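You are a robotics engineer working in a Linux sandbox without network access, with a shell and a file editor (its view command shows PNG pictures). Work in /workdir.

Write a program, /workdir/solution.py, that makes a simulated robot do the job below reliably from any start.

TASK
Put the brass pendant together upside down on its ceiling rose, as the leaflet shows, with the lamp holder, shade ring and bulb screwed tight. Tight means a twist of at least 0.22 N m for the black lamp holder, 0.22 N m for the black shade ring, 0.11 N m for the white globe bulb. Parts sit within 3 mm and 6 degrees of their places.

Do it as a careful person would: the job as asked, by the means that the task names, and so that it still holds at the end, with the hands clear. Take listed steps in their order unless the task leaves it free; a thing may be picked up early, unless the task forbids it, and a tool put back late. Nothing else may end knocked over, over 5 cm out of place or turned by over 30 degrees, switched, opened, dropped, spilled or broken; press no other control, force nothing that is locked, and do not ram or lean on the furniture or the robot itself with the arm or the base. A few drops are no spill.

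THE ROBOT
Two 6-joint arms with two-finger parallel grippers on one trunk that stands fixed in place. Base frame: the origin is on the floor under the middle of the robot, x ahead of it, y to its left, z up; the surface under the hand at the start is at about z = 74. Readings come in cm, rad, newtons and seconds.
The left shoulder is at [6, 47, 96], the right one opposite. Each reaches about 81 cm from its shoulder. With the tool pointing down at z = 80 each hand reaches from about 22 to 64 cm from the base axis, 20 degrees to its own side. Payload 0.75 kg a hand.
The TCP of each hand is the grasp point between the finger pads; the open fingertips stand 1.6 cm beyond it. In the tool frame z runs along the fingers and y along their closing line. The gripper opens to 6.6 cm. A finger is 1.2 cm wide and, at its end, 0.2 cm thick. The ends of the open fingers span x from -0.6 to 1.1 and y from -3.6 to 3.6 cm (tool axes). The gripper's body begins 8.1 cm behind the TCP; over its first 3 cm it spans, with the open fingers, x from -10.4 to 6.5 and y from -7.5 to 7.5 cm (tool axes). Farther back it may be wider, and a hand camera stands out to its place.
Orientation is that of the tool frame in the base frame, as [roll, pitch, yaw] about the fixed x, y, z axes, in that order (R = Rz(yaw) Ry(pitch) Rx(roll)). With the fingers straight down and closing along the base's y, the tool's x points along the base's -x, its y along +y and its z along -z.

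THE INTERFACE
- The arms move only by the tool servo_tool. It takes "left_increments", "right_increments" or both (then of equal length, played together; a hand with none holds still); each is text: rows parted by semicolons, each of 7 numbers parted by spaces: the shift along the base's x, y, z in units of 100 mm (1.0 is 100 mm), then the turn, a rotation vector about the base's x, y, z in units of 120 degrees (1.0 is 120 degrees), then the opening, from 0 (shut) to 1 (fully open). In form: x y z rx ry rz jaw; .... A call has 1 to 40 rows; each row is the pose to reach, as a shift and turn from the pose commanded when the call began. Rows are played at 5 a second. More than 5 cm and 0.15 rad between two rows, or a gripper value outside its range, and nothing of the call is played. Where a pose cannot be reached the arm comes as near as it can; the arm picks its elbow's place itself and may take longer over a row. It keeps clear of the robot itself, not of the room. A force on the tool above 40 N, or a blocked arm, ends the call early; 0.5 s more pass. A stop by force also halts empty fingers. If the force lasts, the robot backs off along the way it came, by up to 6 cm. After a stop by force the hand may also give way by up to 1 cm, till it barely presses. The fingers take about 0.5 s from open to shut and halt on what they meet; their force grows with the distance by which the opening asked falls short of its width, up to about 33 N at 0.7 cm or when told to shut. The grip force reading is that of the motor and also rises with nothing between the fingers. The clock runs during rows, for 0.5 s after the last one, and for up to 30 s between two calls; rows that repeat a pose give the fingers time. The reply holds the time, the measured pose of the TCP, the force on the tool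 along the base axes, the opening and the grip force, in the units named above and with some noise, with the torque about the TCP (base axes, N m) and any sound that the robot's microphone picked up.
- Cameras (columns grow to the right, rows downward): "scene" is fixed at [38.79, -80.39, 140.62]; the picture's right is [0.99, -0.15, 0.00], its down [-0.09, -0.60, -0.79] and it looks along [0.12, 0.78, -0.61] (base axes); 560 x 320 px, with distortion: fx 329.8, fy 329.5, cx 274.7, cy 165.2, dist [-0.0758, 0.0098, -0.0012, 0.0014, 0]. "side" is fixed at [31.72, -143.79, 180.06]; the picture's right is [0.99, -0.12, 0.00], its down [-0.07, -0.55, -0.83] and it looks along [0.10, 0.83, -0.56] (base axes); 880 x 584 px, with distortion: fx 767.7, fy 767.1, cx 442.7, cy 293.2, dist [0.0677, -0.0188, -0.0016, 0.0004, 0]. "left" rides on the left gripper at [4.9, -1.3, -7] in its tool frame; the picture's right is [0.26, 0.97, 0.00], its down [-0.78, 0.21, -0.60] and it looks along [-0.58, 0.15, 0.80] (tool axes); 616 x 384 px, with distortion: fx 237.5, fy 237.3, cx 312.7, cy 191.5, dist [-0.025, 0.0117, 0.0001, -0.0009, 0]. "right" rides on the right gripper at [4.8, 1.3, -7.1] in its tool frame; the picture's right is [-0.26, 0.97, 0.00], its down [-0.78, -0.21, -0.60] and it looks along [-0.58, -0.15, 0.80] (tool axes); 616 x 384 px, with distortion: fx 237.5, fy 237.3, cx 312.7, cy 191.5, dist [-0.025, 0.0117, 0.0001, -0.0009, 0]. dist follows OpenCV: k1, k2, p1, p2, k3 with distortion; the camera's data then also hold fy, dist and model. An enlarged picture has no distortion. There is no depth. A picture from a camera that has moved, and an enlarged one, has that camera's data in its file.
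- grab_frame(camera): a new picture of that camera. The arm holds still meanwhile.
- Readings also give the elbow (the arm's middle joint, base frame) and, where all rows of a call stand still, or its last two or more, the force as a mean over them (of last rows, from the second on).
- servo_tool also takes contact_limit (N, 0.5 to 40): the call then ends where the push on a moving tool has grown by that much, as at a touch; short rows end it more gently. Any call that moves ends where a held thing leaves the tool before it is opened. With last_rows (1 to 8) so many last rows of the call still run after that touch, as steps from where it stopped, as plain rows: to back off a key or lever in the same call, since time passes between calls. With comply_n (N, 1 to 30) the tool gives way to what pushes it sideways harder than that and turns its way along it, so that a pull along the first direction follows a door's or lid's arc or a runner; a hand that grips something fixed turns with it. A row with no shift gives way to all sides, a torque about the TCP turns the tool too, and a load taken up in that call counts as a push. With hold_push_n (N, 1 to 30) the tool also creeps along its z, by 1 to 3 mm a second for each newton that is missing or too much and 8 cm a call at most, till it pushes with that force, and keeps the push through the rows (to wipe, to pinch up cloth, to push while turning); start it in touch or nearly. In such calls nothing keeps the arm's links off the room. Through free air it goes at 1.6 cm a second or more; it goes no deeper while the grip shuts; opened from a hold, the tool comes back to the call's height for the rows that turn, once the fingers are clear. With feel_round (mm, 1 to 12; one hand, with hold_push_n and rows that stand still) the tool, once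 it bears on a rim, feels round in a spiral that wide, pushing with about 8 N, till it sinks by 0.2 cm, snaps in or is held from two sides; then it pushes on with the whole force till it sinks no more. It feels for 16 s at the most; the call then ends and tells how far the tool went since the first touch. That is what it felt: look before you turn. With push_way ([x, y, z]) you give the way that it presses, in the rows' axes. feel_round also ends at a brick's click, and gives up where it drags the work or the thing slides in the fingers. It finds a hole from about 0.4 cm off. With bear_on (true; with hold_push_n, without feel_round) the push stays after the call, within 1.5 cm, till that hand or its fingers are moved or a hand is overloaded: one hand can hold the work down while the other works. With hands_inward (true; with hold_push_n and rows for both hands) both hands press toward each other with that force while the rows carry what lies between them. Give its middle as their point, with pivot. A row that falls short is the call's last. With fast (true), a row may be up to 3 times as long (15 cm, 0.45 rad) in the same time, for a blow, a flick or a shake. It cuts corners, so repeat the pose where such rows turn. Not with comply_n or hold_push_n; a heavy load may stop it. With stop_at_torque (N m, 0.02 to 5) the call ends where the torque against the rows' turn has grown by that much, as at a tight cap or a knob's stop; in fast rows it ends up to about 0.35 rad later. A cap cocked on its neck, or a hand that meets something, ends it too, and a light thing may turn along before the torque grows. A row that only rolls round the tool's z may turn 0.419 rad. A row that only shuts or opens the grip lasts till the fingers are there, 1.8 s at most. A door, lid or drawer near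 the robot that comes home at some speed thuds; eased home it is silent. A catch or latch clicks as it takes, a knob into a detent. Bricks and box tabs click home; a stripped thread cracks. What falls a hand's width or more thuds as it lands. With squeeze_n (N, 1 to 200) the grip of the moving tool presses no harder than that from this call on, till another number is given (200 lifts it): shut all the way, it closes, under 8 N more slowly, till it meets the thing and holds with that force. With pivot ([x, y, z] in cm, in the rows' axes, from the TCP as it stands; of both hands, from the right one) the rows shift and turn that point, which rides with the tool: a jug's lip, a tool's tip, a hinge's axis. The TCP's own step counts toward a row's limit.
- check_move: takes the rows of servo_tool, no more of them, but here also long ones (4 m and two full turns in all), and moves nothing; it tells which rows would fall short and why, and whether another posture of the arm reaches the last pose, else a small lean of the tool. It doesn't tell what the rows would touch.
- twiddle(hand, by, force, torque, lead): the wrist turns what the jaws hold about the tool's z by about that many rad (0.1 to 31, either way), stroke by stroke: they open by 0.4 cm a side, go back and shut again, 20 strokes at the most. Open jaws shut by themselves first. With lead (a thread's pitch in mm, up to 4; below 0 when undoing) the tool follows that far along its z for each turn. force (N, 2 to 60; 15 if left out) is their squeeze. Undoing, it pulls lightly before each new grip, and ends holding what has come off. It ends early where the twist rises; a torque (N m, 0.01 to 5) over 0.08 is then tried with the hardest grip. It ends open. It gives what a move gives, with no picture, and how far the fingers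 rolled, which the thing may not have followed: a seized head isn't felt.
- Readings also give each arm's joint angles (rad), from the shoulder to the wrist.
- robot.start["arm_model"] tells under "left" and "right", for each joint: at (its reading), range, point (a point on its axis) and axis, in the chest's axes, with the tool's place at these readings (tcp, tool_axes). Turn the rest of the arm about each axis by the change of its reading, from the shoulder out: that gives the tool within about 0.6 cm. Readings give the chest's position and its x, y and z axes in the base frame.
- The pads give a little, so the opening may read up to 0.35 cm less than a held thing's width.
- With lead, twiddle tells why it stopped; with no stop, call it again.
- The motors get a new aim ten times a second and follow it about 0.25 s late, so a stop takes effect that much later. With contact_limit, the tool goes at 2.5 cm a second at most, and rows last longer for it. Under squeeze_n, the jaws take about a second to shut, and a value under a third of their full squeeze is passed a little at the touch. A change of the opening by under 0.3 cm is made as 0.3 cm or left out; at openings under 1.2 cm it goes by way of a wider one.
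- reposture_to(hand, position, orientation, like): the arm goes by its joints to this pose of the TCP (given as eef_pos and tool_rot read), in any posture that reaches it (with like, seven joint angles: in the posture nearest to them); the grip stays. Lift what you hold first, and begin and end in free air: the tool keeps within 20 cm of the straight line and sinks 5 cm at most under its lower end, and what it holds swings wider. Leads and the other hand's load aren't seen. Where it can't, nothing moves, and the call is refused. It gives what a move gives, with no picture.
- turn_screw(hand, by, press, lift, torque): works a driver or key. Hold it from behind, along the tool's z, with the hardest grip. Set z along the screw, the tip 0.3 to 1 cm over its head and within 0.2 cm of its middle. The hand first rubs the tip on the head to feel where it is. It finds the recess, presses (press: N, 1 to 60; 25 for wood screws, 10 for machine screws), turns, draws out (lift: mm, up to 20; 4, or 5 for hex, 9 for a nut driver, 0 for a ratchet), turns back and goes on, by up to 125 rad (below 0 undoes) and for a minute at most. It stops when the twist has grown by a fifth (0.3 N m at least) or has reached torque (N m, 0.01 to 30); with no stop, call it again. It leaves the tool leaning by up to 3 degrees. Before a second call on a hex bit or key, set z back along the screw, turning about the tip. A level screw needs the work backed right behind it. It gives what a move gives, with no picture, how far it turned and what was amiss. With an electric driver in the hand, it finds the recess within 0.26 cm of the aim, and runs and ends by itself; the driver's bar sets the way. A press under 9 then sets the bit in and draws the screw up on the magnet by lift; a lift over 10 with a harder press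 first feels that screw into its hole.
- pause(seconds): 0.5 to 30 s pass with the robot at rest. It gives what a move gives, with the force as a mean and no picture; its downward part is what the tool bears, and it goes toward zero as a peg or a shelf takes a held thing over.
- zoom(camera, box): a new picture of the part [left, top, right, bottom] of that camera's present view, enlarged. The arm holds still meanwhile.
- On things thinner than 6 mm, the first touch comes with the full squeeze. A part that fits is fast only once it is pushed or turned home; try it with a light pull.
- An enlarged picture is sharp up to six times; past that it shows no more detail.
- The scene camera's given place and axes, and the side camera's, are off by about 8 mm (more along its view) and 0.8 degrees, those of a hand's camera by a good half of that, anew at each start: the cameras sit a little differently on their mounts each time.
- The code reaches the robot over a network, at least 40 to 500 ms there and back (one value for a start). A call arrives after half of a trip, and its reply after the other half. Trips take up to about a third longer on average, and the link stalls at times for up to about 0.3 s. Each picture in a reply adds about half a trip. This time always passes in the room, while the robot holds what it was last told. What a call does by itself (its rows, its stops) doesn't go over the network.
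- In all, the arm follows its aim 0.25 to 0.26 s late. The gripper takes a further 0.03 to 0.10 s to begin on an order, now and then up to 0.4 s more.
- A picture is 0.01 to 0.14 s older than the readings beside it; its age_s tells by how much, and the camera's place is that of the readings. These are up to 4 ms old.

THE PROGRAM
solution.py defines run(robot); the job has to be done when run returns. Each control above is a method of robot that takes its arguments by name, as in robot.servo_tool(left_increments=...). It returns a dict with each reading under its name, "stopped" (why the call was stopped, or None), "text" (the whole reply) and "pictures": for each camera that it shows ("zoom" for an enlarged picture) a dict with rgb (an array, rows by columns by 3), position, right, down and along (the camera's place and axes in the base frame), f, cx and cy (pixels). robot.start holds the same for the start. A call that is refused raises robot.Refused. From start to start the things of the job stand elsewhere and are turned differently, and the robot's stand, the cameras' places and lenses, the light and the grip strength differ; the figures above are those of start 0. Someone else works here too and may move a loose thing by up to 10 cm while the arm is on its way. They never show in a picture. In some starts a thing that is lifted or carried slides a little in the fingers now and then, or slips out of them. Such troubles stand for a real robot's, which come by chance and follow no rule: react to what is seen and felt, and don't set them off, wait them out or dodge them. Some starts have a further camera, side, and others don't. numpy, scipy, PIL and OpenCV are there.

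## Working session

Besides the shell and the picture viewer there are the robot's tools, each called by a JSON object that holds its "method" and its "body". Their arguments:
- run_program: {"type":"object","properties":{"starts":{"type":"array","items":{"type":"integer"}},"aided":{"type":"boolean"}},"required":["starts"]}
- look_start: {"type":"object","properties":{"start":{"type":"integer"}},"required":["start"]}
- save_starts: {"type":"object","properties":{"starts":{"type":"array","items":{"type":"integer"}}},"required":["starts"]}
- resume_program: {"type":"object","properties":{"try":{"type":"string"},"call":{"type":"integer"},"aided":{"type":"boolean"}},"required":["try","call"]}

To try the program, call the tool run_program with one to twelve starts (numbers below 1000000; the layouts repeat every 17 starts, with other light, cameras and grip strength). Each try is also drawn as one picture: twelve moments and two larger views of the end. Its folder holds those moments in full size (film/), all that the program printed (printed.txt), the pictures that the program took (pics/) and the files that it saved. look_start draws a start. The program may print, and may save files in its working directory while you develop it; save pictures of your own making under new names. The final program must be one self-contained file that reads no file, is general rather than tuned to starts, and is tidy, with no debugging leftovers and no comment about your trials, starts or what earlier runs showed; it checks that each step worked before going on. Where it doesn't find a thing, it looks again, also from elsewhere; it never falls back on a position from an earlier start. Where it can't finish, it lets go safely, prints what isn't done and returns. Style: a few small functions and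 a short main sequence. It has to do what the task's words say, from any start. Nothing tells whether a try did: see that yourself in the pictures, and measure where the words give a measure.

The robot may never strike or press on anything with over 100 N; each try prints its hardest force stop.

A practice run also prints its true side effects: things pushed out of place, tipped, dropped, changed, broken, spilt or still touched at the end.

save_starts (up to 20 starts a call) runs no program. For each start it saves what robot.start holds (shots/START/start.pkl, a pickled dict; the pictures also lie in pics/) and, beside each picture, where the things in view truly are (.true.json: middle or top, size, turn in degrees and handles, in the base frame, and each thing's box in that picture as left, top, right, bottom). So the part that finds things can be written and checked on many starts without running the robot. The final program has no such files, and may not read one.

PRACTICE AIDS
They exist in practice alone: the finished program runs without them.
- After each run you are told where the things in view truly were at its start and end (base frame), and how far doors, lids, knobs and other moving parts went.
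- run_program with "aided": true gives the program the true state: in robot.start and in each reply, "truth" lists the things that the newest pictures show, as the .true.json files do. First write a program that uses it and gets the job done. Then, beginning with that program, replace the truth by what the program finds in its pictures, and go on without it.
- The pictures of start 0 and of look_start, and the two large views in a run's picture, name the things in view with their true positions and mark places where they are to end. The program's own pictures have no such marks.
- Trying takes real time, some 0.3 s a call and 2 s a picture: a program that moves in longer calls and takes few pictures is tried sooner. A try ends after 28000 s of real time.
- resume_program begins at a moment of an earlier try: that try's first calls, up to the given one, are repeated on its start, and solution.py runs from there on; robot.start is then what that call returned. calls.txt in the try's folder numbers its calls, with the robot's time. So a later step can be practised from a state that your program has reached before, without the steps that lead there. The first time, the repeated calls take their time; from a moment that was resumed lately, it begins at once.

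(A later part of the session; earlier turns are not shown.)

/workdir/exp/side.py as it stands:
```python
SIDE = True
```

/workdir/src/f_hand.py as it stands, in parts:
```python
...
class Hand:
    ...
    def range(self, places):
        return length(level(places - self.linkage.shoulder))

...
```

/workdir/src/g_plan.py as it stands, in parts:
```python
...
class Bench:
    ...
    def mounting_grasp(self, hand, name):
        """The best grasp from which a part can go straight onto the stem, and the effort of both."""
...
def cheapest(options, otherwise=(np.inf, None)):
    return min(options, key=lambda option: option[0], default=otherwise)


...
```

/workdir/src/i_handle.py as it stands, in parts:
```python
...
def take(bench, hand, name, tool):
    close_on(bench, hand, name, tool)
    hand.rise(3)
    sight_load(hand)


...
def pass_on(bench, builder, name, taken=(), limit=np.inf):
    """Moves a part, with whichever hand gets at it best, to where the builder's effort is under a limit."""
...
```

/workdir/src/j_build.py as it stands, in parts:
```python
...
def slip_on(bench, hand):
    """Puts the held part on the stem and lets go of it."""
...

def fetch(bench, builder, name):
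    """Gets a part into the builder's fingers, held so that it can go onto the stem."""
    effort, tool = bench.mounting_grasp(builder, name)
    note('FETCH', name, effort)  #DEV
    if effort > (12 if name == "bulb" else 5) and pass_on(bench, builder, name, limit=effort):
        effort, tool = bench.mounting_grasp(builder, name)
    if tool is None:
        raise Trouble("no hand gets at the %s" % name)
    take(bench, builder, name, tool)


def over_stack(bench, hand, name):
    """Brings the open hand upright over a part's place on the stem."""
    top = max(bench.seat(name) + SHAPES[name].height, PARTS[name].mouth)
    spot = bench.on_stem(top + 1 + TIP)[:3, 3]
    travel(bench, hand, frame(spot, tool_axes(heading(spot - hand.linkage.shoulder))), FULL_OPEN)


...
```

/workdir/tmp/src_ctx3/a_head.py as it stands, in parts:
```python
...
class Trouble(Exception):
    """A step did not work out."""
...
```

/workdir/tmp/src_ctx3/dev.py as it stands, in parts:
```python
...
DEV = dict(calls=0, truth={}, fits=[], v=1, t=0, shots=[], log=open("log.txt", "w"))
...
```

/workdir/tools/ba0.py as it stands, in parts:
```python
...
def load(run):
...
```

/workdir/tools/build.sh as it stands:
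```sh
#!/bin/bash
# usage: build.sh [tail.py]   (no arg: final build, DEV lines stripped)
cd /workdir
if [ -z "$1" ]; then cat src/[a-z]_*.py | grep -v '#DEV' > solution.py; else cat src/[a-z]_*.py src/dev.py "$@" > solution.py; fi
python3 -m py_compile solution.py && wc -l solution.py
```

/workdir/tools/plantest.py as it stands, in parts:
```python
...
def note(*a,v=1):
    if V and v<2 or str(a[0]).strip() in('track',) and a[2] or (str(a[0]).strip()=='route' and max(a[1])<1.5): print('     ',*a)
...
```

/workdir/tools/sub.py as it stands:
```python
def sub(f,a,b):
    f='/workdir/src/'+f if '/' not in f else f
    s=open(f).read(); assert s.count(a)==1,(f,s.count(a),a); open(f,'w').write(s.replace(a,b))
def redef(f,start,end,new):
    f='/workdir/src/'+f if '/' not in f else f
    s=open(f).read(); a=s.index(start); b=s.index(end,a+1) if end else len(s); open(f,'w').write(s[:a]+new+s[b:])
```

```bash
cd /workdir && cat src/k_main.py src/h_find.py src/dev.py; cat tools/plantest.py
```

```text
# ---------------------------------------------------------------- the job

# Where the left hand looks from, mirrored for the right: x, y, z, and yaw and lean in degrees.
SURVEY = [(30, 10, 103, 0, 0), (44, 10, 96, -35, 20), (44, 16, 99, -110, 0), (36, 22, 101, -165, 0), (52, 28, 98, 0, 0),
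          (52, 36, 98, 140, 0), (42, 40, 91, 70, 0), (50, 40, 91, 0, 30), (42, 44, 91, -100, 0), (36, 32, 94, -60, -20), HOME]
ATTEMPTS = 12


def survey(bench, variant):
    """Pictures of the whole table from both hands; each variant takes them from somewhat other poses."""
    shots = []
    for hand, other in zip(bench.hands, bench.hands[::-1]):
        park(bench, other)
        for x, y, z, yaw, lean in SURVEY:
            pose = pose_for(hand, x, y + 2 * variant, max(z, bench.ceiling() + 5), yaw * (1 - 0.15 * variant), lean)
            path = hand.arc(hand.pose, pose)
            hand.follow(path + path[-1:] * 2)
            shots.append(hand.shoot())
        hand.wood = np.median([wood_tone(shot) for shot in shots[-len(SURVEY):]], 0)
    return shots


def look_round(bench, variant):
    """Finds everything anew; the first time it also learns where the hands truly are."""
    shots = survey(bench, variant)
    if bench.room is None:
        linkages = [hand.linkage for hand in bench.hands]
        calibrate(linkages, shots, 44)
        for hand in bench.hands:
            hand.sight_fingers()
        calibrate(linkages, shots, 6)
    bench.things.clear()
    find_things(bench, shots)
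    for name, pose in bench.things.items(): check(name, pose)  #DEV
    if "rose" not in bench.things:
        raise Trouble("the rose does not show")


def free_hands(bench):
    """Puts back what a hand still holds, and parks both."""
    for hand in bench.hands:
        if hand.load in ORDER and hand.opening > PARTS[hand.load].width / 2 - 0.2:
            tool = bench.things[hand.load] @ inverse(hand.hold)
            travel(bench, hand, raised(tool, HOVER))
            hand.lower(tool)
            let_go(bench, hand)
        elif hand.jaw == 0:
            hand.load = None
            hand.set_jaw(hand.opening + 1.6)
            hand.rise()
    for hand in bench.hands:
        park(bench, hand)
        hand.set_jaw(FULL_OPEN)


def build(bench):
    builder = min(bench.hands, key=lambda hand: hand.range(bench.things.get("shade", bench.things["rose"])[:3, 3]))
    draw_rose_near(bench, builder)
    for name in ORDER:
        save(bench)  #DEV
        if name not in bench.things:
            bench.things[name] = bench.on_stem(bench.seat(name))
            over_stack(bench, builder, name)
            add_to_stack(bench, builder, name)
        if name not in bench.built:
            fetch(bench, builder, name)
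            slip_on(bench, builder)
        if name in THREADS and name not in bench.tight:
            save(bench)  #DEV
            run_down(bench, builder, name)
            tighten(bench, builder, name)


def attempt(step, *arguments):
    """Tells whether a step worked, and prints why not."""
    try:
        step(*arguments)
    except (Trouble, arguments[0].hands[0].robot.Refused) as trouble:
        print("Setback:", trouble)
        note('TROUBLE', trouble); DEV['troubles'].append(str(trouble)); save(arguments[0])  #DEV
        return False
    return True


def run(robot):
    readings = dict(robot.start)
    bench = Bench([Hand(robot, side, readings) for side in ("left", "right")])
    if adopt(bench) and attempt(build, bench): return free_hands(bench)  #DEV
    for count in range(ATTEMPTS):
        if attempt(free_hands, bench) and attempt(look_round, bench, count % 3) and attempt(build, bench):
            break
        if len(DEV['troubles']) > 2 and len(set(DEV['troubles'][-3:])) == 1: break  #DEV
    attempt(free_hands, bench)
    undone = (["the %s is not on" % name for name in ORDER if name not in bench.built]
              + ["the %s is not tight" % name for name in THREADS if name not in bench.tight])
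    print("Not done: " + ", ".join(undone) if undone else "The pendant is built and screwed tight.")
# ---------------------------------------------------------------- finding the things on the table

MAP_CELL = 0.4
# Each thing's colour, and the tilts in degrees at which it can rest, the usual one first.
LOOKS = {
    "rose": ("walnut", [0]), "shade": ("white", [0]), "block": ("pine", [0]), "washer": ("red", [0, 90]),
    "holder": ("black", [0, 99, 180]), "ring": ("black", [0, 90]), "boss": ("brass", [0, 90, 180]),
    "collar": ("brass", [0, 90, 180]), "sleeve": ("walnut", [0, 90]), "bulb": ("white", [78]),
}
LEAFLET_FOOT = Shape(faces=[(*-X, 0), (*X, 3), (*Y, 21), (*-Y, 21)])


class TopView:
    """What some pictures show on a level plane at a height over the table."""

    def __init__(self, shots, height):
        grid = plane(MAP_CELL, TABLE + height)
        self.tones = np.array([sample(against_wood(shot), shot.project(grid)) for shot in shots])
        rays = [grid - np.float32(shot.pose[:3, 3]) for shot in shots]
        weights = np.array([(ray[..., 2] / length(ray) ** 2) ** 2 * shot.shows(grid) for ray, shot in zip(rays, shots)])
        self.weights = weights / (weights.sum(0) + 1e-12)

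    def share(self, colour):
        return (has_colour(self.tones, colour) * self.weights).sum(0)


def table_top(view):
    """The cells of bare wood, and those of the whole top."""
    wood = cv2.medianBlur(np.uint8(view.share("wood") > 0.4), 7)
    joined = cv2.morphologyEx(wood, cv2.MORPH_OPEN, np.ones((9, 9)))
    patches = [outline for outline in cv2.findContours(joined, cv2.RETR_EXTERNAL, cv2.CHAIN_APPROX_SIMPLE)[0]
               if cv2.contourArea(outline) * MAP_CELL ** 2 > 500]
    if not patches:
        raise Trouble("the table does not show")
    return wood, cv2.fillConvexPoly(np.zeros_like(wood), cv2.convexHull(np.vstack(patches)), 1)


def resting(shape, lean, yaw):
    """The pose of a shape that rests at a tilt on the level z = 0, its middle over the origin."""
    axes = turn(yaw * Z) @ turn(lean * Y)
    lowest = (np.vstack(shape.bodies) @ (-abs(np.sin(lean)), np.cos(lean))).min()
    return frame(-level(axes[:, 2]) * shape.height / 2 - lowest * Z, axes)


def blotches(share, shape, poses, allowed):
    """Yields the scores and poses, best first, at which a map of one colour shows the footprint of a shape."""
    half = int((np.max(np.r_[shape.radius, shape.height / 2, 1.5 * shape.faces[:, 3]]) + 2.5) / MAP_CELL)
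    cells = np.stack(np.mgrid[-half:half + 1, -half:half + 1, 0:11], -1) * MAP_CELL
    scores = []
    for pose in poses:
        away = shape.distance(carry(inverse(pose), cells)).min(-1)
        inside, around = (cv2.filter2D(share, -1, zone / zone.sum()) for zone in (away < 0.05, abs(away - 1.1) < 0.5))
        scores.append(inside * (1 - around) * allowed)
    which, scores = np.argmax(scores, 0), np.max(scores, 0)
    places = plane(MAP_CELL)
    while scores.max() > 0.25:
        cell = np.unravel_index(scores.argmax(), scores.shape)
        yield scores[cell], frame(places[cell]) @ poses[which[cell]]
        scores[length(places - places[cell]) < 3] = 0


def borne_out(shots, shape, guess, covers, turns=1):
    """Fits a shape, turned about its middle in so many ways, to the pictures that show it best."""
    outline = carry(guess, drum(shape.radius, 0, shape.height))
    middle = outline.mean(0)
    shots = sorted(shots, key=lambda shot: -shot.shows(outline).mean() ** 3 / length(shot.pose[:3, 3] - middle))
    guesses = [frame(middle, turn(yaw * Z)) @ frame(-middle) @ guess for yaw in YAWS[::len(YAWS) // turns]]
    fits = [fit(shots[:4], shape, pose, leeway([0.3, 0.3, 0.03], [1e-4, 1e-4, 0.1]), covers) for pose in guesses]
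    return max(fits, key=lambda found: found[1])


def candidates(shots, share, name, allowed, covers):
    """Yields the poses that a thing may have on the table, each after how sure it is and the thing's name."""
    shape, best = SHAPES[name], 0
    for rank, lean in enumerate(np.radians(LOOKS[name][1])):
        lying = np.sin(lean) > 0.1
        yaws = YAWS if lying else YAWS[:12] / 2 if len(shape.lines) else [0]
        for score, guess in itertools.islice(blotches(share, shape, [resting(shape, lean, yaw) for yaw in yaws], allowed), 3):
            if score > best:
                pose, agreement = borne_out(shots, shape, guess, covers, 1 + lying)
                CANDS.append((name, round(np.degrees(lean)), score, agreement, pose))  #DEV
                if agreement > 0.56:
                    sure = np.sqrt(score) * agreement * (0.92 if rank else 1)
                    best = max(best, sure)
                    yield sure, name, pose


def find_things(bench, shots):
    """Puts those things that show in some pictures on the bench's list, and maps the room on the table."""
    view = TopView(shots, 1.4)
    wood, top = table_top(view)
    nearness = 1.5 - plane(MAP_CELL)[..., 0] / 100
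    turns = [frame(axes=turn(yaw * Z)) for yaw in np.radians(np.arange(-30, 31, 2))]
    for _, pose in itertools.islice(blotches(view.share("white") * top, LEAFLET_FOOT, turns, nearness), 1):
        bench.things["leaflet"] = pose @ frame(0.8 * X)
        CANDS.append(('leaflet', 0, _, 1, pose))  #DEV
    for names in (list(LOOKS)[:3], list(LOOKS)[3:]):
        free = top * (bench.clearance(plane(MAP_CELL, TABLE + 1)) > 0.3)
        options = [option for name in names if name not in bench.things
                   for option in candidates(shots, view.share(LOOKS[name][0]) * free, name, free, bench.solids())]
        for _, name, pose in sorted(options, key=lambda option: -option[0]):
            if name not in bench.things and all(length(middle_of(name, pose) - middle_of(*other)) > 2.5
                                                for other in bench.things.items()):
                bench.things[name] = pose
        if "rose" in bench.things:
            bench.move_rose(bench.things["rose"])
    known = np.minimum(bench.clearance(plane(MAP_CELL, TABLE + 1)), bench.clearance(plane(MAP_CELL, TABLE + 4))) < 4
    bench.room = cv2.distanceTransform(top & (wood | known), cv2.DIST_L2, 5) * MAP_CELL


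def middle_of(name, pose):
    return carry(pose, SHAPES[name].height / 2 * Z)


# ================= DEV ONLY
import pickle, time
np.set_printoptions(suppress=True, linewidth=200, precision=2)
DEV = dict(calls=0, truth={}, fits=[], v=1, t=0, shots=[], log=open("log.txt", "w"))
SHORT = {"rose": "rose", "collar": "collar", "sleeve": "sleeve", "boss": "boss", "dome": "shade", "washer": "washer", "holder": "holder", "shade ring": "ring", "globe": "bulb", "block": "block", "leaflet": "leaflet"}
def note(*a, v=1):
    a = [round(float(x), 3) if isinstance(x, (float, np.floating)) else x for x in a]
    print("[%d %.0fs]" % (DEV["calls"], DEV["t"]), *a, file=DEV["log"], flush=True)
    if v < 1: print("[%d %.0fs]" % (DEV["calls"], DEV["t"]), *a)
def take_truth(r):
    for t in r.get("truth") or []:
        for k, n in SHORT.items():
            if k in t["name"]: DEV["truth"][n] = t
def tr(*names):
    return " | ".join("%s %s yaw %s tilt %s" % (n, DEV["truth"][n]["centre"], DEV["truth"][n]["yaw"], DEV["truth"][n]["tilt"]) for n in names if n in DEV["truth"])
class Spy:
    def __init__(s, robot):
        s.r, s.start, s.Refused = robot, robot.start, robot.Refused
        take_truth(robot.start)
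    def __getattr__(s, name):
        def call(**kw):
            r = getattr(s.r, name)(**kw)
            DEV["calls"] += 1; DEV["t"] = r.get("t", DEV["t"]); take_truth(r)
            side = kw.get("hand") or ("left" if "left_increments" in kw else "right")
            extra = [l for l in r["text"].split("\n") if not l.startswith(("t:", "left_", "right_", "chest", "left joints", "right joints", "taken", "stopped")) and "it has an f" not in l]
            opts = {k: v for k, v in kw.items() if "increments" not in k}
            if name not in ("zoom", "grab_frame") and (extra or r["stopped"] or opts):
                note("  >", name, side, opts, "STOP:" + str(r["stopped"]) if r["stopped"] else "", extra or "", r.get(side + "_eef_pos"), "F", r.get(side + "_ft_force"), "M", r.get(side + "_moment"), "open", r.get(side + "_opening"), r.get(side + "_grasp_force"))
            return r
        return call
_fit = fit
def draw(shot, items):
    im = (255 * (shot.rgb[..., ::-1] / 255) ** 0.7).astype(np.uint8).copy()
    for shape, pose, col in items:
        P = carry(pose, shape.edges(carry(inverse(pose), shot.pose[:3, 3]))[0])
        for (u, v), ok in zip(shot.project(P), shot.shows(P)):
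            if abs(u) < 5000 and abs(v) < 5000: cv2.circle(im, (int(round(u * 16)), int(round(v * 16))), 20, col if ok else (255, 0, 0), -1, cv2.LINE_AA, 4)
    return im
def fit(shots, shape, guess, slack, covers=()):
    pose, q = _fit(shots, shape, guess, slack, covers)
    if not shots[0].distortion.any():
        name = next((n for n, s in SHAPES.items() if s is shape), "x")
        f = "fit_%04d_%s_%d.jpg" % (DEV["calls"], name, len(DEV["fits"]))
        im = draw(shots[0], [(shape, pose, (0, 255, 0))]); cv2.putText(im, "%.2f" % q, (5, 378), 0, 0.8, (0, 0, 255), 2)
        cv2.imwrite(f, im)
        DEV["fits"].append(dict(file=f, guess=guess, pose=pose, q=q, slack=slack, name=name, covers=[(next((n for n, s in SHAPES.items() if s is c), "x"), p) for c, p in covers],
                                shots=[dict(pose=s.pose, tool=getattr(s, "tool", None), opening=s.opening, f=s.focal[0], c=s.centre, sum=float(s.rgb.astype(float).sum())) for s in shots]))
    return pose, q
def dev_end(**more):
    pickle.dump(dict(fits=DEV["fits"], truth=DEV["truth"], **more), open("dev.pkl", "wb"))
# dry-run of the planner on the found layouts, with a fake robot that goes where it is told
import sys,os,json,glob,pickle,time
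os.chdir('/workdir/tmp')
exec(open('/workdir/solution.py').read())
V=len(sys.argv)>2
def note(*a,v=1):
    if V and v<2 or str(a[0]).strip() in('track',) and a[2] or (str(a[0]).strip()=='route' and max(a[1])<1.5): print('     ',*a)
check=side=save=glance=look_at=lambda *a:None
def fit(shots,shape,guess,*a,**k): return guess,1.0
Hand.colour_share=lambda *a:1
class Fake:
    def __init__(s,st): s.start=st; s.r={k:v for k,v in st.items()}
    def servo_tool(s,**k):
        sd='left' if 'left_increments' in k else 'right'
        rows=np.array([[float(x) for x in r.split()] for r in k[sd+'_increments'].split(';')])
        P=[nudged(read_pose(s.r,sd),np.r_[v[:3]*10,v[3:6]*np.radians(120)]) for v in np.vstack([np.zeros(7),rows])]
        for a,b in zip(P,P[1:]):
            g=gap(a,b); assert length(g[:3])<5 and length(g[3:])<.15 and len(rows)<=40,g
        p=P[-1]; s.r[sd+'_eef_pos']=p[:3,3]; s.r[sd+'_tool_rot']=Rotation.from_matrix(p[:3,:3]).as_euler('xyz')
        s.r[sd+'_opening']=rows[-1,6]*6.6 or s.w; return s.r
_co=close_on
def close_on(bench,hand,name,tool):
    hand.robot.w=PARTS[name].width; print(' %s:%s%d'%(name[:4],hand.side[0].upper(),round(-np.degrees(np.arcsin(tool[2,0])))),end='',flush=True); _co(bench,hand,name,tool)
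run_down=over_stack
def tighten(b,h,n): b.tight.append(n)
def case(n):
    st=pickle.load(open(f'/workdir/shots/{n%17}/start.pkl','rb'))
    robot=Fake(st); rd=dict(st); bench=Bench([Hand(robot,s,rd) for s in('left','right')])
    bench.things,bench.room=pickle.load(open(f'found{17+n%17}.pkl','rb')); return bench
if __name__=='__main__':
  for n in eval(sys.argv[1]):
    bench=case(n); t=time.time(); print(n,sorted(set(SHAPES)-set(bench.things)) or '',end='')
    try: build(bench)
    except Trouble as e: print(' TROUBLE',e,end='')
    print('  %.0fs'%(time.time()-t),flush=True)
```

```bash
cd /workdir && cat src/c_shot.py src/e_edges.py
```

```text
# ---------------------------------------------------------------- pictures

# Convex pieces of a finger in the tool frame, y counted outward from its pad.
FINGER = [np.array(piece, float) for piece in (
    [(0.85, 0, TIP), (0.85, 0.2, TIP), (-0.15, 0, TIP), (2.3, 0, -4), (2.3, 2.5, -4), (-3.7, 0.6, -5), (-3.7, 2.5, -5)],
    [(2.2, 0.2, -3.5), (2.2, 2.5, -3.5), (2.9, 0.2, -4.9), (2.9, 2.6, -4.9), (2.6, 0.3, -6), (2.6, 2.6, -6),
     (-3.7, 0.6, -5), (-3.7, 2.6, -5), (-3, 0.5, -10), (-3, 5, -10), (2, 0.5, -9), (2, 4, -9)])]

# Least and greatest brightness, redness and yellowness, against the table's wood.
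COLOURS = {
    "wood": [(-0.55, -0.08, -0.15), (0.35, 0.08, 0.15)], "pine": [(-0.15, 0.02, 0.07), (9, 0.15, 0.28)],
    "walnut": [(-9, 0.07, -9), (-0.2, 0.4, 0.28)], "brass": [(-9, -0.2, 0.3), (9, 0.45, 9)],
    "black": [(-9, -9, -9), (-0.8, 0.03, 0.1)], "white": [(-1.2, -0.3, -9), (9, -0.07, -0.08)],
    "red": [(-9, 0.4, -9), (9, 9, 0.3)],
}


class Shot:
    """A picture, with the means to relate its pixels to places."""

    def __init__(self, data, linkage=None, opening=FULL_OPEN):
        self.rgb = np.asarray(data["rgb"], np.float32)
        self.soft = np.sqrt(blur(self.rgb, 0.7) + 6)
        self.size = np.array(self.rgb.shape[1::-1])
        self.focal = np.array([data["f"], data.get("fy", data["f"])])
        self.centre = np.array([data["cx"], data["cy"]])
        self.distortion = np.array(data.get("dist", np.zeros(5)), float)
        self.linkage, self.opening = linkage, opening
        self.pose = camera_frame(data)
        self.clear = np.pad(np.ones(self.size[::-1] - 2, np.uint8), 1)
        if linkage:
            self.read = self.pose @ inverse(linkage.mount)
            self.update()

    def update(self):
        """Takes over what is known of the arm's flaws, and masks the fingers."""
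        self.tool = self.linkage.true(self.read)
        self.pose = self.tool @ self.linkage.camera()
        self.clear[1:-1, 1:-1] = 1
        for piece, side in itertools.product(FINGER, (-1, 1)):
            corners = self.project(carry(self.tool, (piece + self.opening / 2 * Y) * [1, side, 1]))
            hull = cv2.convexHull(corners.round().astype(np.int32))
            cv2.fillConvexPoly(self.clear, hull, 0)
            cv2.polylines(self.clear, [hull], True, 0, int(self.focal[0] / 60))

    def project(self, points, pose=None):
        local = carry(inverse(self.pose if pose is None else pose), points)
        depth = np.maximum(local[..., 2], 0.05 * length(local))
        x, y = local[..., 0] / depth, local[..., 1] / depth
        k1, k2, p1, p2, k3 = self.distortion
        r2 = np.minimum(x * x + y * y, 3.0)
        radial = 1 + r2 * (k1 + r2 * (k2 + r2 * k3))
        bent = [x * radial + 2 * p1 * x * y + p2 * (r2 + 2 * x * x), y * radial + p1 * (r2 + 2 * y * y) + 2 * p2 * x * y]
        return np.stack(bent, -1) * self.focal + self.centre

    def shows(self, points, covers=()):
        seen = sample(self.clear, self.project(points), cv2.INTER_NEAREST) > 0
        for shape, pose in covers:
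            seen &= ~shape.hides(carry(inverse(pose), points), carry(inverse(pose), self.pose[:3, 3]))
        return seen


def sample(image, pixels, how=cv2.INTER_LINEAR):
    if not pixels.size:
        return np.zeros(pixels.shape[:-1] + image.shape[2:], image.dtype)
    flat = pixels.astype(np.float32).reshape(len(pixels), -1, 2)
    return cv2.remap(image, flat, None, how).reshape(pixels.shape[:-1] + image.shape[2:])


def plane(cell, height=TABLE):
    """A grid of places over the whole table, indexed by x and y."""
    x, y = np.meshgrid(np.arange(10, 90, cell), np.arange(-75, 75, cell), indexing="ij")
    return np.dstack([x, y, np.full_like(x, height)]).astype(np.float32)


def blur(image, sigma):
    return cv2.GaussianBlur(image.astype(np.float32), (0, 0), sigma)


def tones(shot):
    """Brightness, redness and yellowness of each pixel, as logarithms."""
    red, green, blue = np.log(blur(shot.rgb, 1.0) + 8).transpose(2, 0, 1)
    return np.dstack([(red + green) / 2, red - green, green - blue])


def wood_tone(shot):
    """The tones of the table top near the camera."""
    places = plane(1.5).reshape(-1, 3)
    places = places[shot.shows(places)]
    nearest = places[np.argsort(length(places - shot.pose[:3, 3]) + 2 * abs(places[:, 0] - 45))[:500]]
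    seen = sample(tones(shot), shot.project(nearest))
    woody = seen[(seen[:, 1] > 0.02) & (seen[:, 1] + seen[:, 2] > 0.16) & (seen[:, 2] < 0.5) & (seen[:, 0] > 4.3)]
    return np.median(woody, 0) if len(woody) > 20 else np.float32([5.0, 0.12, 0.19])


def against_wood(shot):
    return tones(shot) - wood_tone(shot)


def has_colour(tone, colour):
    low, high = np.float32(COLOURS[colour])
    return ((low < tone) & (tone < high)).all(-1)


# ---------------------------------------------------------------- shapes, and fitting their edges to pictures

class Shape:
    """Turned bodies on one axis, each a closed (radius, height) outline, and one convex body between flat faces.

    Circles and globes (radius, height) and lines are the crisp edges by which pictures show it."""

    CELL, ROUGH = 0.02, 0.1

    def __init__(self, bodies=(), circles=(), lines=(), faces=((0, 0, 0, -99),), globes=()):
        self.globes = globes
        self.bodies = [np.array(body, float) for body in bodies]
        self.circles = np.array(circles, float).reshape(-1, 2)
        self.lines = np.array(lines, float).reshape(-1, 2, 3)
        self.faces = np.array(faces, float)
        self.radius, self.height = np.vstack(self.bodies + [(0, 0)]).max(0)
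        self.solid = cv2.erode(self.section(self.CELL, 3), np.ones((5, 5)))
        self.around = cv2.distanceTransform(1 - self.section(self.ROUGH, 120), cv2.DIST_L2, 5) * self.ROUGH

    def section(self, cell, border):
        image = np.zeros((int(self.height / cell) + border, int(self.radius / cell) + border), np.uint8)
        for body in self.bodies:
            cv2.fillPoly(image, [(body / cell).round().astype(np.int32)], 1)
        return image

    def plus(self, other, height):
        return Shape(self.bodies + [body + (0, height) for body in other.bodies],
                     np.vstack([self.circles, other.circles + (0, height)]), self.lines, self.faces)

    def core(self):
        """Points well inside the first body."""
        middle = self.bodies[0].mean(0)
        return np.vstack([drum(radius, height, height)[::4] for radius, height in (self.bodies[0] + middle) / 2])

    def distance(self, points):
        cells = np.stack([points[..., 2], length(points[..., :2])], -1) / self.ROUGH
        cells = cells.round().astype(int).clip(0, np.array(self.around.shape) - 1)
        turned = np.hypot(self.around[cells[..., 0], cells[..., 1]], np.minimum(points[..., 2], 0))
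        return np.minimum(turned, (points @ self.faces[:, :3].T - self.faces[:, 3]).max(-1))

    def hides(self, points, eye):
        along = points[:, None] + unit(eye - points)[:, None] * np.r_[0.05:3:0.06, 3:20:0.1][:, None]
        cells = np.dstack([length(along[..., :2]), along[..., 2]]) / self.CELL
        return sample(self.solid, cells, cv2.INTER_NEAREST).any(1)

    def edges(self, eye):
        """Points on the edges that show from eye, and the edges' directions there."""
        points, ways, lines = [], [], list(self.lines)
        for radius, height in self.circles:
            angles = np.linspace(0, 2 * np.pi, int(16 + 16 * min(radius, 5)), endpoint=False)
            points.append(np.c_[radius * np.cos(angles), radius * np.sin(angles), 0 * angles + height])
            ways.append(np.c_[-np.sin(angles), np.cos(angles), 0 * angles])
        for radius, height in self.globes:
            sine = radius / length(eye - height * Z)
            rim = drum(radius * np.sqrt(1 - sine ** 2), radius * sine, radius * sine) @ swing(Z, eye - height * Z).T
            points.append(rim + height * Z)
            ways.append(unit(np.cross(rim, eye - height * Z)))
        for body in self.bodies:
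            for (r0, z0), (r1, z1) in zip(body, body[1:]):
                grazing = (r0 + (eye[2] - z0) * (r1 - r0) / (z1 - z0)) / length(eye[:2]) if z1 > z0 + 0.12 else 1
                for side in (-1, 1) if abs(grazing) < 1 else ():
                    angle = np.arctan2(eye[1], eye[0]) + side * np.arccos(grazing)
                    lines.append(np.array([(r0, 0, z0), (r1, 0, z1)]) @ turn(angle * Z).T)
        for start, end in lines:
            count = int(np.clip(6 * length(np.cross(end - start, unit(eye - start))), 1, 24))
            points.append(start + np.outer((np.arange(count) + 0.5) / count, end - start))
            ways.append(np.tile(unit(end - start), (count, 1)))
        points, ways = np.vstack(points), np.vstack(ways)
        seen = ~self.hides(points, eye)
        return points[seen], ways[seen]


def slab(half, height):
    corners = [(half, half, height), (-half, half, height), (-half, -half, height), (half, -half, height)]
    return list(zip(corners, np.roll(corners, 1, 0))), [(*way, half) for way in (X, -X, Y, -Y)] + [(*Z, height)]


def hoop(inner, outer, height):
    return [(inner, 0), (outer, 0), (outer, height), (inner, height)]


GLOBE = 4.85  # height of the middle of the bulb's globe
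SHAPES = {
    "rose": Shape([[(0, 0), (5.5, 0), (5.5, 1.8), (5.5, 3.1), (5.2, 3.55), (2, 3.8), (0.5, 3.8), (0.48, 12), (0.38, 12.1),
                    (0, 12.1)]], [(5.5, 1.8), (5.5, 3.1), (0.38, 12.1)], *slab(9.5, 1.8)),
    "collar": Shape([[(0.565, 0), (2, 0), (2, 0.9), (1.45, 1.6), (0.565, 1.6)]],
                    [(2, 0), (2, 0.9), (1.45, 1.6), (0.565, 1.6), (0.565, 0)]),
    "sleeve": Shape([hoop(0.58, 1.45, 4)], [(1.45, 0.05), (1.45, 3.95), (0.58, 3.9), (0.58, 0.1)]),
    "boss": Shape([[(0.565, 0), (1.45, 0), (2.7, 0.6), (2.7, 1.6), (0.565, 1.6)]],
                  [(2.7, 0.6), (2.7, 1.6), (0.565, 1.6), (1.45, 0), (0.565, 0)]),
    "holder": Shape([[(0, 0), (2.5, 0), (2.5, 1.2), (1.95, 1.2), (1.95, 4.6), (1.52, 4.6), (1.38, 4.45), (1.38, 2), (0, 2)]],
                    [(2.5, 0.05), (2.5, 1.15), (1.95, 4.55), (1.52, 4.6), (1.38, 4.45)]),
    "shade": Shape([[(2.08, 0), (4.5, 0), (6.5, 1), (7.9, 2.6), (8.5, 4.3), (8.32, 4.3), (7.7, 2.7), (6.35, 1.2), (4.45, 0.2),
                     (2.08, 0.2)]], [(8.5, 4.3), (8.32, 4.3), (2.08, 0.2)]),
    "washer": Shape([hoop(2.08, 2.7, 0.8)], [(2.7, 0), (2.7, 0.8), (2.08, 0.72), (2.08, 0.08)]),
    "ring": Shape([hoop(1.99, 2.7, 1.2)], [(2.68, 0.04), (2.68, 1.16), (1.99, 1.12), (1.99, 0.08)]),
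    "bulb": Shape([[(0, 0), (1.1, 0), (1.3, 0.4), (1.3, 1.7), (1.55, 1.7), (1.58, 2.5)]
                   + [(2.25 * np.cos(a), GLOBE + 2.25 * np.sin(a)) for a in np.linspace(-0.68, np.pi / 2, 20)]],
                  [(1.1, 0), (1.55, 1.7)], globes=[(2.25, GLOBE)]),
    "block": Shape([hoop(1.4, 3.5, 2)], [(1.4, 2)], *slab(3.5, 2)),
    "leaflet": Shape(faces=[(-0.89, 0, 0.45, 0), (*Y, 21), (*-Y, 21), (*Z, 26.5), (*X, 19.3)]),
}
STEM_END = Shape([[(0, 9), (0.5, 9), (0.5, 11), (0.47, 11), (0.47, 12), (0.38, 12.1), (0, 12.1)]], [(0.38, 12.1), (0.47, 12)])


def fingertips(opening):
    lines = np.array([[(0.82, 0, TIP), (-0.14, 0, TIP)], [(0.82, 0.21, TIP), (1.36, 1.15, -0.9)],
                      [(-0.14, 0, TIP), (-1.05, 0.26, -0.6)]])
    return Shape(lines=[(lines + opening / 2 * Y) * [1, side, 1] + 0.04 * Y for side in (-1, 1)])


class EdgeScan:
    """How sharply a picture changes across a shape's edges, to either side of where a pose puts them."""

    def __init__(self, shot, shape, pose, reach, covers=()):
        local, ways = shape.edges(carry(inverse(pose), shot.pose[:3, 3]))
        points, ways = carry(pose, local), ways @ pose[:3, :3].T
        seen = shot.shows(points, covers)
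        self.share, self.reach = seen.mean(), reach
        points, ways = points[seen], ways[seen]
        self.pixels = shot.project(points)
        along = unit(shot.project(points + 0.01 * ways) - self.pixels)
        self.across = along[:, ::-1] * (1, -1)
        pull = np.array([((shot.project(points + 0.01 * axis) - self.pixels) * self.across).sum(1) * 100
                         for axis in (X, Y, Z)]).T
        self.slopes = np.c_[pull, np.cross(points - pose[:3, 3], pull)]
        line = self.pixels[:, None] + self.across[:, None] * np.arange(-reach - 1, reach + 2)[:, None]
        colours = np.mean([sample(shot.soft, line + k * along[:, None]) for k in (-3, -1.5, 0, 1.5, 3)], 0)
        clear = sample(shot.clear, line, cv2.INTER_NEAREST)
        self.sharpness = length(colours[:, 2:] - colours[:, :-2]) * clear[:, 2:] * clear[:, :-2]

    def nearest(self, window):
        """Per point, how many pixels off the likeliest edge lies, and how far to trust it (0 to 1)."""
        s = self.sharpness
        peaks = np.where((s[:, 1:-1] >= s[:, :-2]) & (s[:, 1:-1] > s[:, 2:]), s[:, 1:-1], 0)
        best = (peaks * np.exp(-0.5 * (np.arange(1 - self.reach, self.reach) / window) ** 2)).argmax(1)
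        rows = np.arange(len(s))
        offset = best + 1 - self.reach + crest(s[rows, best], s[rows, best + 1], s[rows, best + 2]).clip(-1, 1)
        return offset, clarity(peaks[rows, best])


def clarity(sharpness):
    return sharpness ** 2 / (sharpness ** 2 + 0.6 ** 2)


def coarse_steps(scan, slack):
    """Yields the two distinct steps, within the slack, that lay the most edge points on edges."""
    moves, sizes, modes = np.linalg.svd(scan.slopes @ slack, full_matrices=False)
    sizes = sizes[:3] * abs(moves[:, :3]).max(0) + 1e-9
    ranges = [np.linspace(-1, 1, 2 * n + 1)[:, None] * span / size * mode * (n > 0)
              for size, mode, most in zip(sizes, modes, (20, 20, 4))
              for span in [min(2.5 * size, scan.reach)] for n in [min(int(span / 1.5), most)]]
    trials = (ranges[0][:, None, None] + ranges[1][:, None] + ranges[2]).reshape(-1, 6)
    offsets = (trials @ (scan.slopes @ slack).T).round().astype(int) + scan.reach + 1
    worth = cv2.GaussianBlur(clarity(scan.sharpness / 2), (0, 1), max(1.0, scan.reach / 25))
    worth = np.pad(worth, ((0, 0), (1, 1)))[np.arange(len(worth)), offsets.clip(0, 2 * scan.reach + 2)]
    worth = worth.mean(1) * (1 - 0.01 * length(trials) ** 2)
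    for _ in range(2):
        best = worth.argmax()
        yield slack @ trials[best]
        worth[abs(offsets - offsets[best]).max(1) < 6] = 0


def leeway(shift, angle, axes=np.eye(3)):
    """How far a pose may be off along and about some axes."""
    return np.kron(np.eye(2), axes) * np.r_[np.broadcast_to(shift, 3), np.broadcast_to(angle, 3)]


def refine(shots, shape, pose, guess, slack, covers):
    for window in (5, 3, 2, 1.5, 1.5):
        scans = [EdgeScan(shot, shape, pose, 12, covers) for shot in shots]
        offset, trust = np.hstack([scan.nearest(window) for scan in scans])
        slopes = np.vstack([scan.slopes for scan in scans]) @ slack
        spent, step = np.linalg.pinv(slack) @ gap(guess, pose), np.zeros(6)
        for _ in range(4):
            weighted = slopes.T * trust / (1 + ((offset - slopes @ step) / (0.4 * window)) ** 2) / 4
            step = np.linalg.solve(weighted @ slopes + np.eye(6), weighted @ offset - spent)
        pose = nudged(pose, slack @ step)
    agree = trust / (1 + ((offset - slopes @ step) / 1.6) ** 4)
    return pose, agree.sum() / (len(agree) + 5) * min(1.0, 3 * max(scan.share for scan in scans))


def fit(shots, shape, guess, slack, covers=()):
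    """The pose near the guess that best explains the pictures' edges, and the share of edges that bear it out."""
    distance = length(shots[0].pose[:3, 3] - carry(guess, shape.height / 2 * Z))
    reach = int(np.clip(2.5 * np.linalg.norm(slack[:3], 2) * shots[0].focal[0] / distance, 12, 80))
    scan = EdgeScan(shots[0], shape, guess, reach, covers)
    if scan.share < 0.12:
        return guess, 0.0
    starts = [guess] + [nudged(guess, step) for step in coarse_steps(scan, slack)]
    return max((refine(shots, shape, start, guess, slack, covers) for start in starts), key=lambda found: found[1])
```

```bash
cd /workdir && tools/build.sh exp/base.py && OMP_NUM_THREADS=1 python3 tools/plantest.py "[11]" v 2>&1 | grep -v "hold\|depth\|down\|seated\|lookout" | cut -c1-200 | tail -40; python3 - <<'E'
import pickle,numpy as np
np.set_printoptions(suppress=True,precision=2)
t,r=pickle.load(open('/workdir/tmp/found28.pkl','rb'))
for k,v in t.items(): print(k,v[:3,3],v[:3,2], v[:3,0])
E
```

```text
1655 solution.py
11         track [31.6 -3.  74. ] []
 rose:L12      TAKE rose left [43.6   0.65 80.24] z [ 0.12 -0.17 -0.98] x [-0.58  0.79 -0.21]
        slid [-0.3, 0.4, -0.1] 1.0 
      FETCH collar inf
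        handy left 2.125617050341801 [26.8 12.6 74. ]
 coll:L22      TAKE collar left [59.12 11.11 75.92] z [ 0.21 -0.31 -0.93] x [-0.52  0.77 -0.37]
 coll:R22      TAKE collar right [26.76 12.4  75.92] z [ 0.07  0.37 -0.93] x [-0.18 -0.91 -0.37]
      MOUNT collar
      FETCH sleeve inf
        handy left 1.7268518406291868 [26.8 11.4 74. ]
 slee:L22      TAKE sleeve left [65.23 31.59 77.33] z [ 0.37 -0.05 -0.93] x [-0.92  0.13 -0.37]
 slee:R12      TAKE sleeve right [26.82 11.45 77.34] z [ 0.08  0.19 -0.98] x [-0.39 -0.9  -0.21]
      MOUNT sleeve
      FETCH boss inf
        handy left 1.776304142004708 [26.8  12.6  73.99]
 boss:L0      TAKE boss left [27.13 27.12 76.04] z [ 0. -0. -1.] x [-0.78  0.62 -0.  ]
 boss:R22      TAKE boss right [26.78 12.46 76.06] z [ 0.05  0.37 -0.93] x [-0.13 -0.92 -0.37]
      MOUNT boss
        handy left 1.8427743114056845 [26.8 12.6 74. ]
      FETCH shade 1.225131346372564
 shad:R0      TAKE shade right [ 50.48 -30.72  78.04] z [-0.03 -0.32 -0.95] x [-1.   0.1 -0. ]
      MOUNT shade
      FETCH washer 0.41948201435687116
 wash:R0      TAKE washer right [ 48.03 -15.1   75.72] z [ 0.  0. -1.] x [-0.76 -0.65 -0.  ]
      MOUNT washer
      FETCH ring 0.27218662966856133
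 ring:R0      TAKE ring right [ 33.97 -22.5   75.79] z [ 0.  0. -1.] x [-0.74 -0.68 -0.  ]
      MOUNT ring
      FETCH bulb inf
        handy left inf None
        handy left inf None
        handy left inf None
        handy left inf None
        handy left inf None
 TROUBLE no hand gets at the bulb  6s
leaflet [66.   -4.66 74.  ] [0. 0. 1.] [ 1.   -0.07  0.  ]
shade [ 49.43 -39.02  73.99] [-0. -0.  1.] [ 1. -0.  0.]
block [47.01 31.03 73.98] [-0. -0.  1.] [1. 0. 0.]
rose [43.55  0.71 74.  ] [-0.  0.  1.] [1.   0.06 0.  ]
bulb [64.07 24.02 75.24] [-0.97 -0.08  0.21] [-0.21 -0.02 -0.98]
boss [26.93 27.28 73.99] [-0.  0.  1.] [ 1. -0.  0.]
sleeve [65.34 31.58 74.  ] [-0.  0.  1.] [1. 0. 0.]
ring [ 33.79 -22.67  73.99] [0. 0. 1.] [ 1.  0. -0.]
collar [59.23 10.94 74.  ] [ 0. -0.  1.] [ 1. -0. -0.]
washer [ 47.84 -15.27  74.  ] [0. 0. 1.] [ 1. -0. -0.]
holder [50.72 16.51 74.  ] [ 0. -0.  1.] [ 1.  0. -0.]
```

```bash
cd /workdir && cat tools/sub.py && cp -r src tmp/src_ctx4 && python3 - <<'E'
import sys; sys.path.insert(0,'tools')
from sub import *
redef('src/j_build.py','fetch','''def fetch(bench, builder, name):
    """Gets a part into the fingers, held so that it can go onto the stem; gives the hand that has it."""
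    def choice():
        return cheapest((*bench.mounting_grasp(hand, name), hand) for hand in bench.hands)

    effort, tool, hand = choice()
    note('FETCH', name, effort)  #DEV
    if effort > (12 if name == "bulb" else 7) and pass_on(bench, builder, name, limit=effort):
        effort, tool, hand = choice()
    if tool is None:
        raise Trouble("no hand gets at the %s" % name)
    take(bench, hand, name, tool)
    return hand
''')
sub('src/k_main.py','''            fetch(bench, builder, name)
            slip_on(bench, builder)
''','''            slip_on(bench, fetch(bench, builder, name))
''')
E
tools/build.sh exp/base.py && (OMP_NUM_THREADS=1 python3 tools/plantest.py "range(9)" > tmp/p1.txt & OMP_NUM_THREADS=1 python3 tools/plantest.py "range(9,17)" > tmp/p2.txt; wait; cat tmp/p1.txt tmp/p2.txt | cut -c1-200)
```

```text
def sub(f,a,b):
    f='/workdir/src/'+f if '/' not in f else f
    s=open(f).read(); assert s.count(a)==1,(f,s.count(a),a); open(f,'w').write(s.replace(a,b))
def redef(f,start,end,new):
    f='/workdir/src/'+f if '/' not in f else f
    s=open(f).read(); a=s.index(start); b=s.index(end,a+1) if end else len(s); open(f,'w').write(s[:a]+new+s[b:])
1655 solution.py
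0         track [ 42.4 -11.4  74. ] ['washer']
 wash:R0 rose:R22 coll:L0 coll:R0 slee:L0 slee:R0 boss:R0 hold:L0 hold:R0 shad:R0 wash:R0 ring:R0 bulb:L0 bulb:R-31  9s
1  coll:L0 coll:R0 slee:R22 boss:R22 hold:L0 hold:R0 shad:R0 wash:R0 ring:R0 bulb:L-17 bulb:R-31  6s
2  coll:R12 slee:L22 slee:R0 boss:L50 boss:R0 hold:R0 shad:R0 wash:R0 ring:R0 bulb:L0 bulb:R-31  5s
3  coll:L31 coll:R0 slee:R0 boss:R22 hold:R22 shad:R0 wash:R0 ring:R0 bulb:L0 bulb:R-31  7s
4  coll:L31 coll:R0 slee:R12 boss:L0 boss:R0 hold:R22 shad:R0 wash:R0 ring:R0 bulb:L0 bulb:R-31  6s
5         track [ 41.2 -10.2  74. ] ['washer']
 wash:R0 rose:R22 coll:L12 coll:R0 slee:L12 slee:R0 boss:L0 boss:R0 hold:L0 hold:R0 shad:R0 wash:R0 ring:R0 bulb:R-25  10s
6  rose:R12 coll:L12 coll:R0 slee:R12 boss:R31 hold:L0 hold:R0 shad:R0 wash:R-12 ring:R0 bulb:L31 bulb:R-29  7s
7         track [ 42.4 -11.4  74. ] ['washer']
 wash:R0 rose:R22 coll:L0 coll:R0 slee:R31 boss:L31 boss:R12 hold:L0 hold:R12 shad:R0 wash:R0 ring:R0 bulb:L26 bulb:R-31  10s
8  rose:R12 coll:L0 coll:R0 slee:R31 boss:L-12 boss:R12 hold:L0 hold:R0 shad:R0 wash:R12 ring:R0 bulb:L4 bulb:R-31  10s
9         track [40.   -9.   74.02] ['washer']
 wash:R0 rose:R12 coll:R12 slee:L12 slee:R0 boss:L0 boss:R12 hold:L12 hold:R12 shad:R0 wash:R0 ring:R0 bulb:L0 bulb:R-25  9s
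10         track [36.4  -6.6  74.01] ['sleeve']
 slee:R0 rose:R22 coll:L0 coll:R12 slee:R0 boss:L12 boss:R31 hold:R22 shad:R0 wash:R0 ring:R0 bulb:L0 bulb:R-25  8s
11  rose:L12 coll:L22 coll:R22 slee:L22 slee:R12 boss:L0 boss:R22 hold:L0 hold:R22 shad:R0 wash:R0 ring:R0 TROUBLE no hand gets at the bulb  7s
12  rose:R0 coll:L0 coll:R12 slee:L0 slee:R0 boss:L0 boss:R12 hold:R31 shad:R0 wash:R0 ring:R0 bulb:L-12 bulb:R-20  7s
13  coll:R22 slee:L22 slee:R0 boss:R22 hold:R12 shad:R0 wash:R0 ring:R-12 bulb:L0 bulb:R-31  10s
14         track [35.2  -5.4  74.02] ['sleeve']
 slee:L0 rose:R31 coll:L0 coll:R22 slee:R31 boss:L0 boss:R31 hold:L0 hold:R31 shad:R0 wash:R-12 ring:R0 bulb:L5 bulb:R-31  10s
15  rose:R12 coll:L-22 coll:R12 slee:L22 slee:R12 boss:L0 boss:R12 hold:L0 hold:R12 shad:R0 wash:R0 ring:R-12 bulb:R-25  8s
16         track [35.2  -5.4  74.01] ['boss', 'washer']
 boss:L0        track [35.2  -5.4  74.01] ['washer']
 wash:R0 rose:R22 coll:L0 coll:R22 slee:L0 slee:R22 boss:R22 hold:L12 hold:R12 shad:R0 wash:R0 ring:R0 bulb:L22 bulb:R-31  10sTraceback (most recent call last):
  File "<stdin>", line 3, in <module>
TypeError: redef() missing 1 required positional argument: 'new'
```

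```bash
cd /workdir && python3 - <<'E'
import sys; sys.path.insert(0,'tools')
from sub import *
redef('j_build.py','def fetch(','def over_stack(','''def fetch(bench, builder, name):
    """Gets a part into the fingers, held so that it can go onto the stem; gives the hand that has it."""
    def choice():
        return cheapest((*bench.mounting_grasp(hand, name), hand) for hand in bench.hands)

    effort, tool, hand = choice()
    note('FETCH', name, effort)  #DEV
    if effort > (12 if name == "bulb" else 7) and pass_on(bench, builder, name, limit=effort):
        effort, tool, hand = choice()
    if tool is None:
        raise Trouble("no hand gets at the %s" % name)
    take(bench, hand, name, tool)
    return hand


''')
sub('k_main.py','''            fetch(bench, builder, name)
            slip_on(bench, builder)
''','''            slip_on(bench, fetch(bench, builder, name))
''')
E
cat > tools/plan2.sh <<'E'
#!/bin/bash
cd /workdir; OMP_NUM_THREADS=1 python3 tools/plantest.py "range(9)" > tmp/p1.txt 2>&1 & OMP_NUM_THREADS=1 python3 tools/plantest.py "range(9,17)" > tmp/p2.txt 2>&1; wait; cat tmp/p1.txt tmp/p2.txt | sed 's/  */ /g' | cut -c1-200
E
chmod +x tools/plan2.sh; tools/build.sh exp/base.py && tools/plan2.sh
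```

```text
1658 solution.py
0 track [ 42.4 -11.4 74. ] ['washer']
 wash:R0 rose:R22 coll:L40 slee:L40 boss:R0 hold:R40 shad:R0 wash:R0 ring:R0 bulb:L-31 7s
1 coll:L40 slee:R22 boss:R22 hold:R40 shad:R0 wash:R0 ring:R0 bulb:L-17 bulb:R-31 8s
2 coll:R12 slee:L22 slee:R0 boss:L50 boss:R0 hold:R0 shad:R0 wash:R0 ring:R0 bulb:L0 bulb:R-31 8s
3 coll:L31 coll:R0 slee:R0 boss:R22 hold:R22 shad:R0 wash:R0 ring:R0 bulb:L-22 9s
4 coll:L31 coll:R0 slee:R12 boss:L0 boss:R0 hold:R22 shad:R0 wash:R0 ring:R0 bulb:L0 bulb:R-31 7s
5 track [ 41.2 -10.2 74. ] ['washer']
 wash:R0 rose:R22 coll:L31 slee:L31 boss:L-31 hold:L31 shad:R0 wash:R0 ring:R0 bulb:L-25 6s
6 rose:R12 coll:L12 coll:R0 slee:R12 boss:R31 hold:L0 hold:R0 shad:R0 wash:R-12 ring:R0 bulb:L31 bulb:R-29 8s
7 track [ 42.4 -11.4 74. ] ['washer']
 wash:R0 rose:R22 coll:L0 coll:R0 slee:R31 boss:L40 hold:R40 shad:R0 wash:R0 ring:R0 bulb:L26 bulb:R-31 9s
8 rose:R12 coll:L31 slee:R31 boss:L31 hold:L31 shad:R0 wash:R12 ring:R0 bulb:L-33 7s
9 track [40. -9. 74.02] ['washer']
 wash:R0 rose:R12 coll:R12 slee:L31 boss:L31 hold:L31 shad:R0 wash:R0 ring:R0 bulb:L-16 7s
10 track [36.4 -6.6 74.01] ['sleeve']
 slee:R0 rose:R22 coll:L-22 slee:R0 boss:L22 hold:R22 shad:R0 wash:R0 ring:R0 bulb:L-22 6s
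11 rose:L12 coll:L22 slee:L12 boss:L-12 hold:L12 shad:R0 wash:R0 ring:R0 bulb:L-31 7s
12 rose:R0 coll:L-22 slee:L-22 boss:L22 hold:L22 shad:R0 wash:R0 ring:R0 bulb:L-31 6s
13 coll:R22 slee:L22 slee:R0 boss:R22 hold:R12 shad:R0 wash:R0 ring:R-12 bulb:L-16 6s
14 track [35.2 -5.4 74.02] ['sleeve']
 slee:L0 rose:R31 coll:L12 slee:L-22 boss:L22 hold:L-22 shad:R0 wash:R-12 ring:R0 bulb:L-25 6s
15 rose:R12 coll:L-22 slee:L22 boss:L-22 hold:L22 shad:R0 wash:R0 ring:R-12 bulb:R-25 5s
16 track [35.2 -5.4 74.01] ['boss', 'washer']
 boss:L0 track [35.2 -5.4 74.01] ['washer']
 wash:R0 rose:R22 coll:L22 slee:L-22 boss:R22 hold:L22 shad:R0 wash:R0 ring:R0 bulb:L-31 7s
```

```bash
cd /workdir && tools/build.sh exp/base.py exp/side.py; df -h /workdir | tail -1; du -sh runs
```

```text
1659 solution.py
/dev/vda        252G  2.1G   80G   3% /
644M	runs
```

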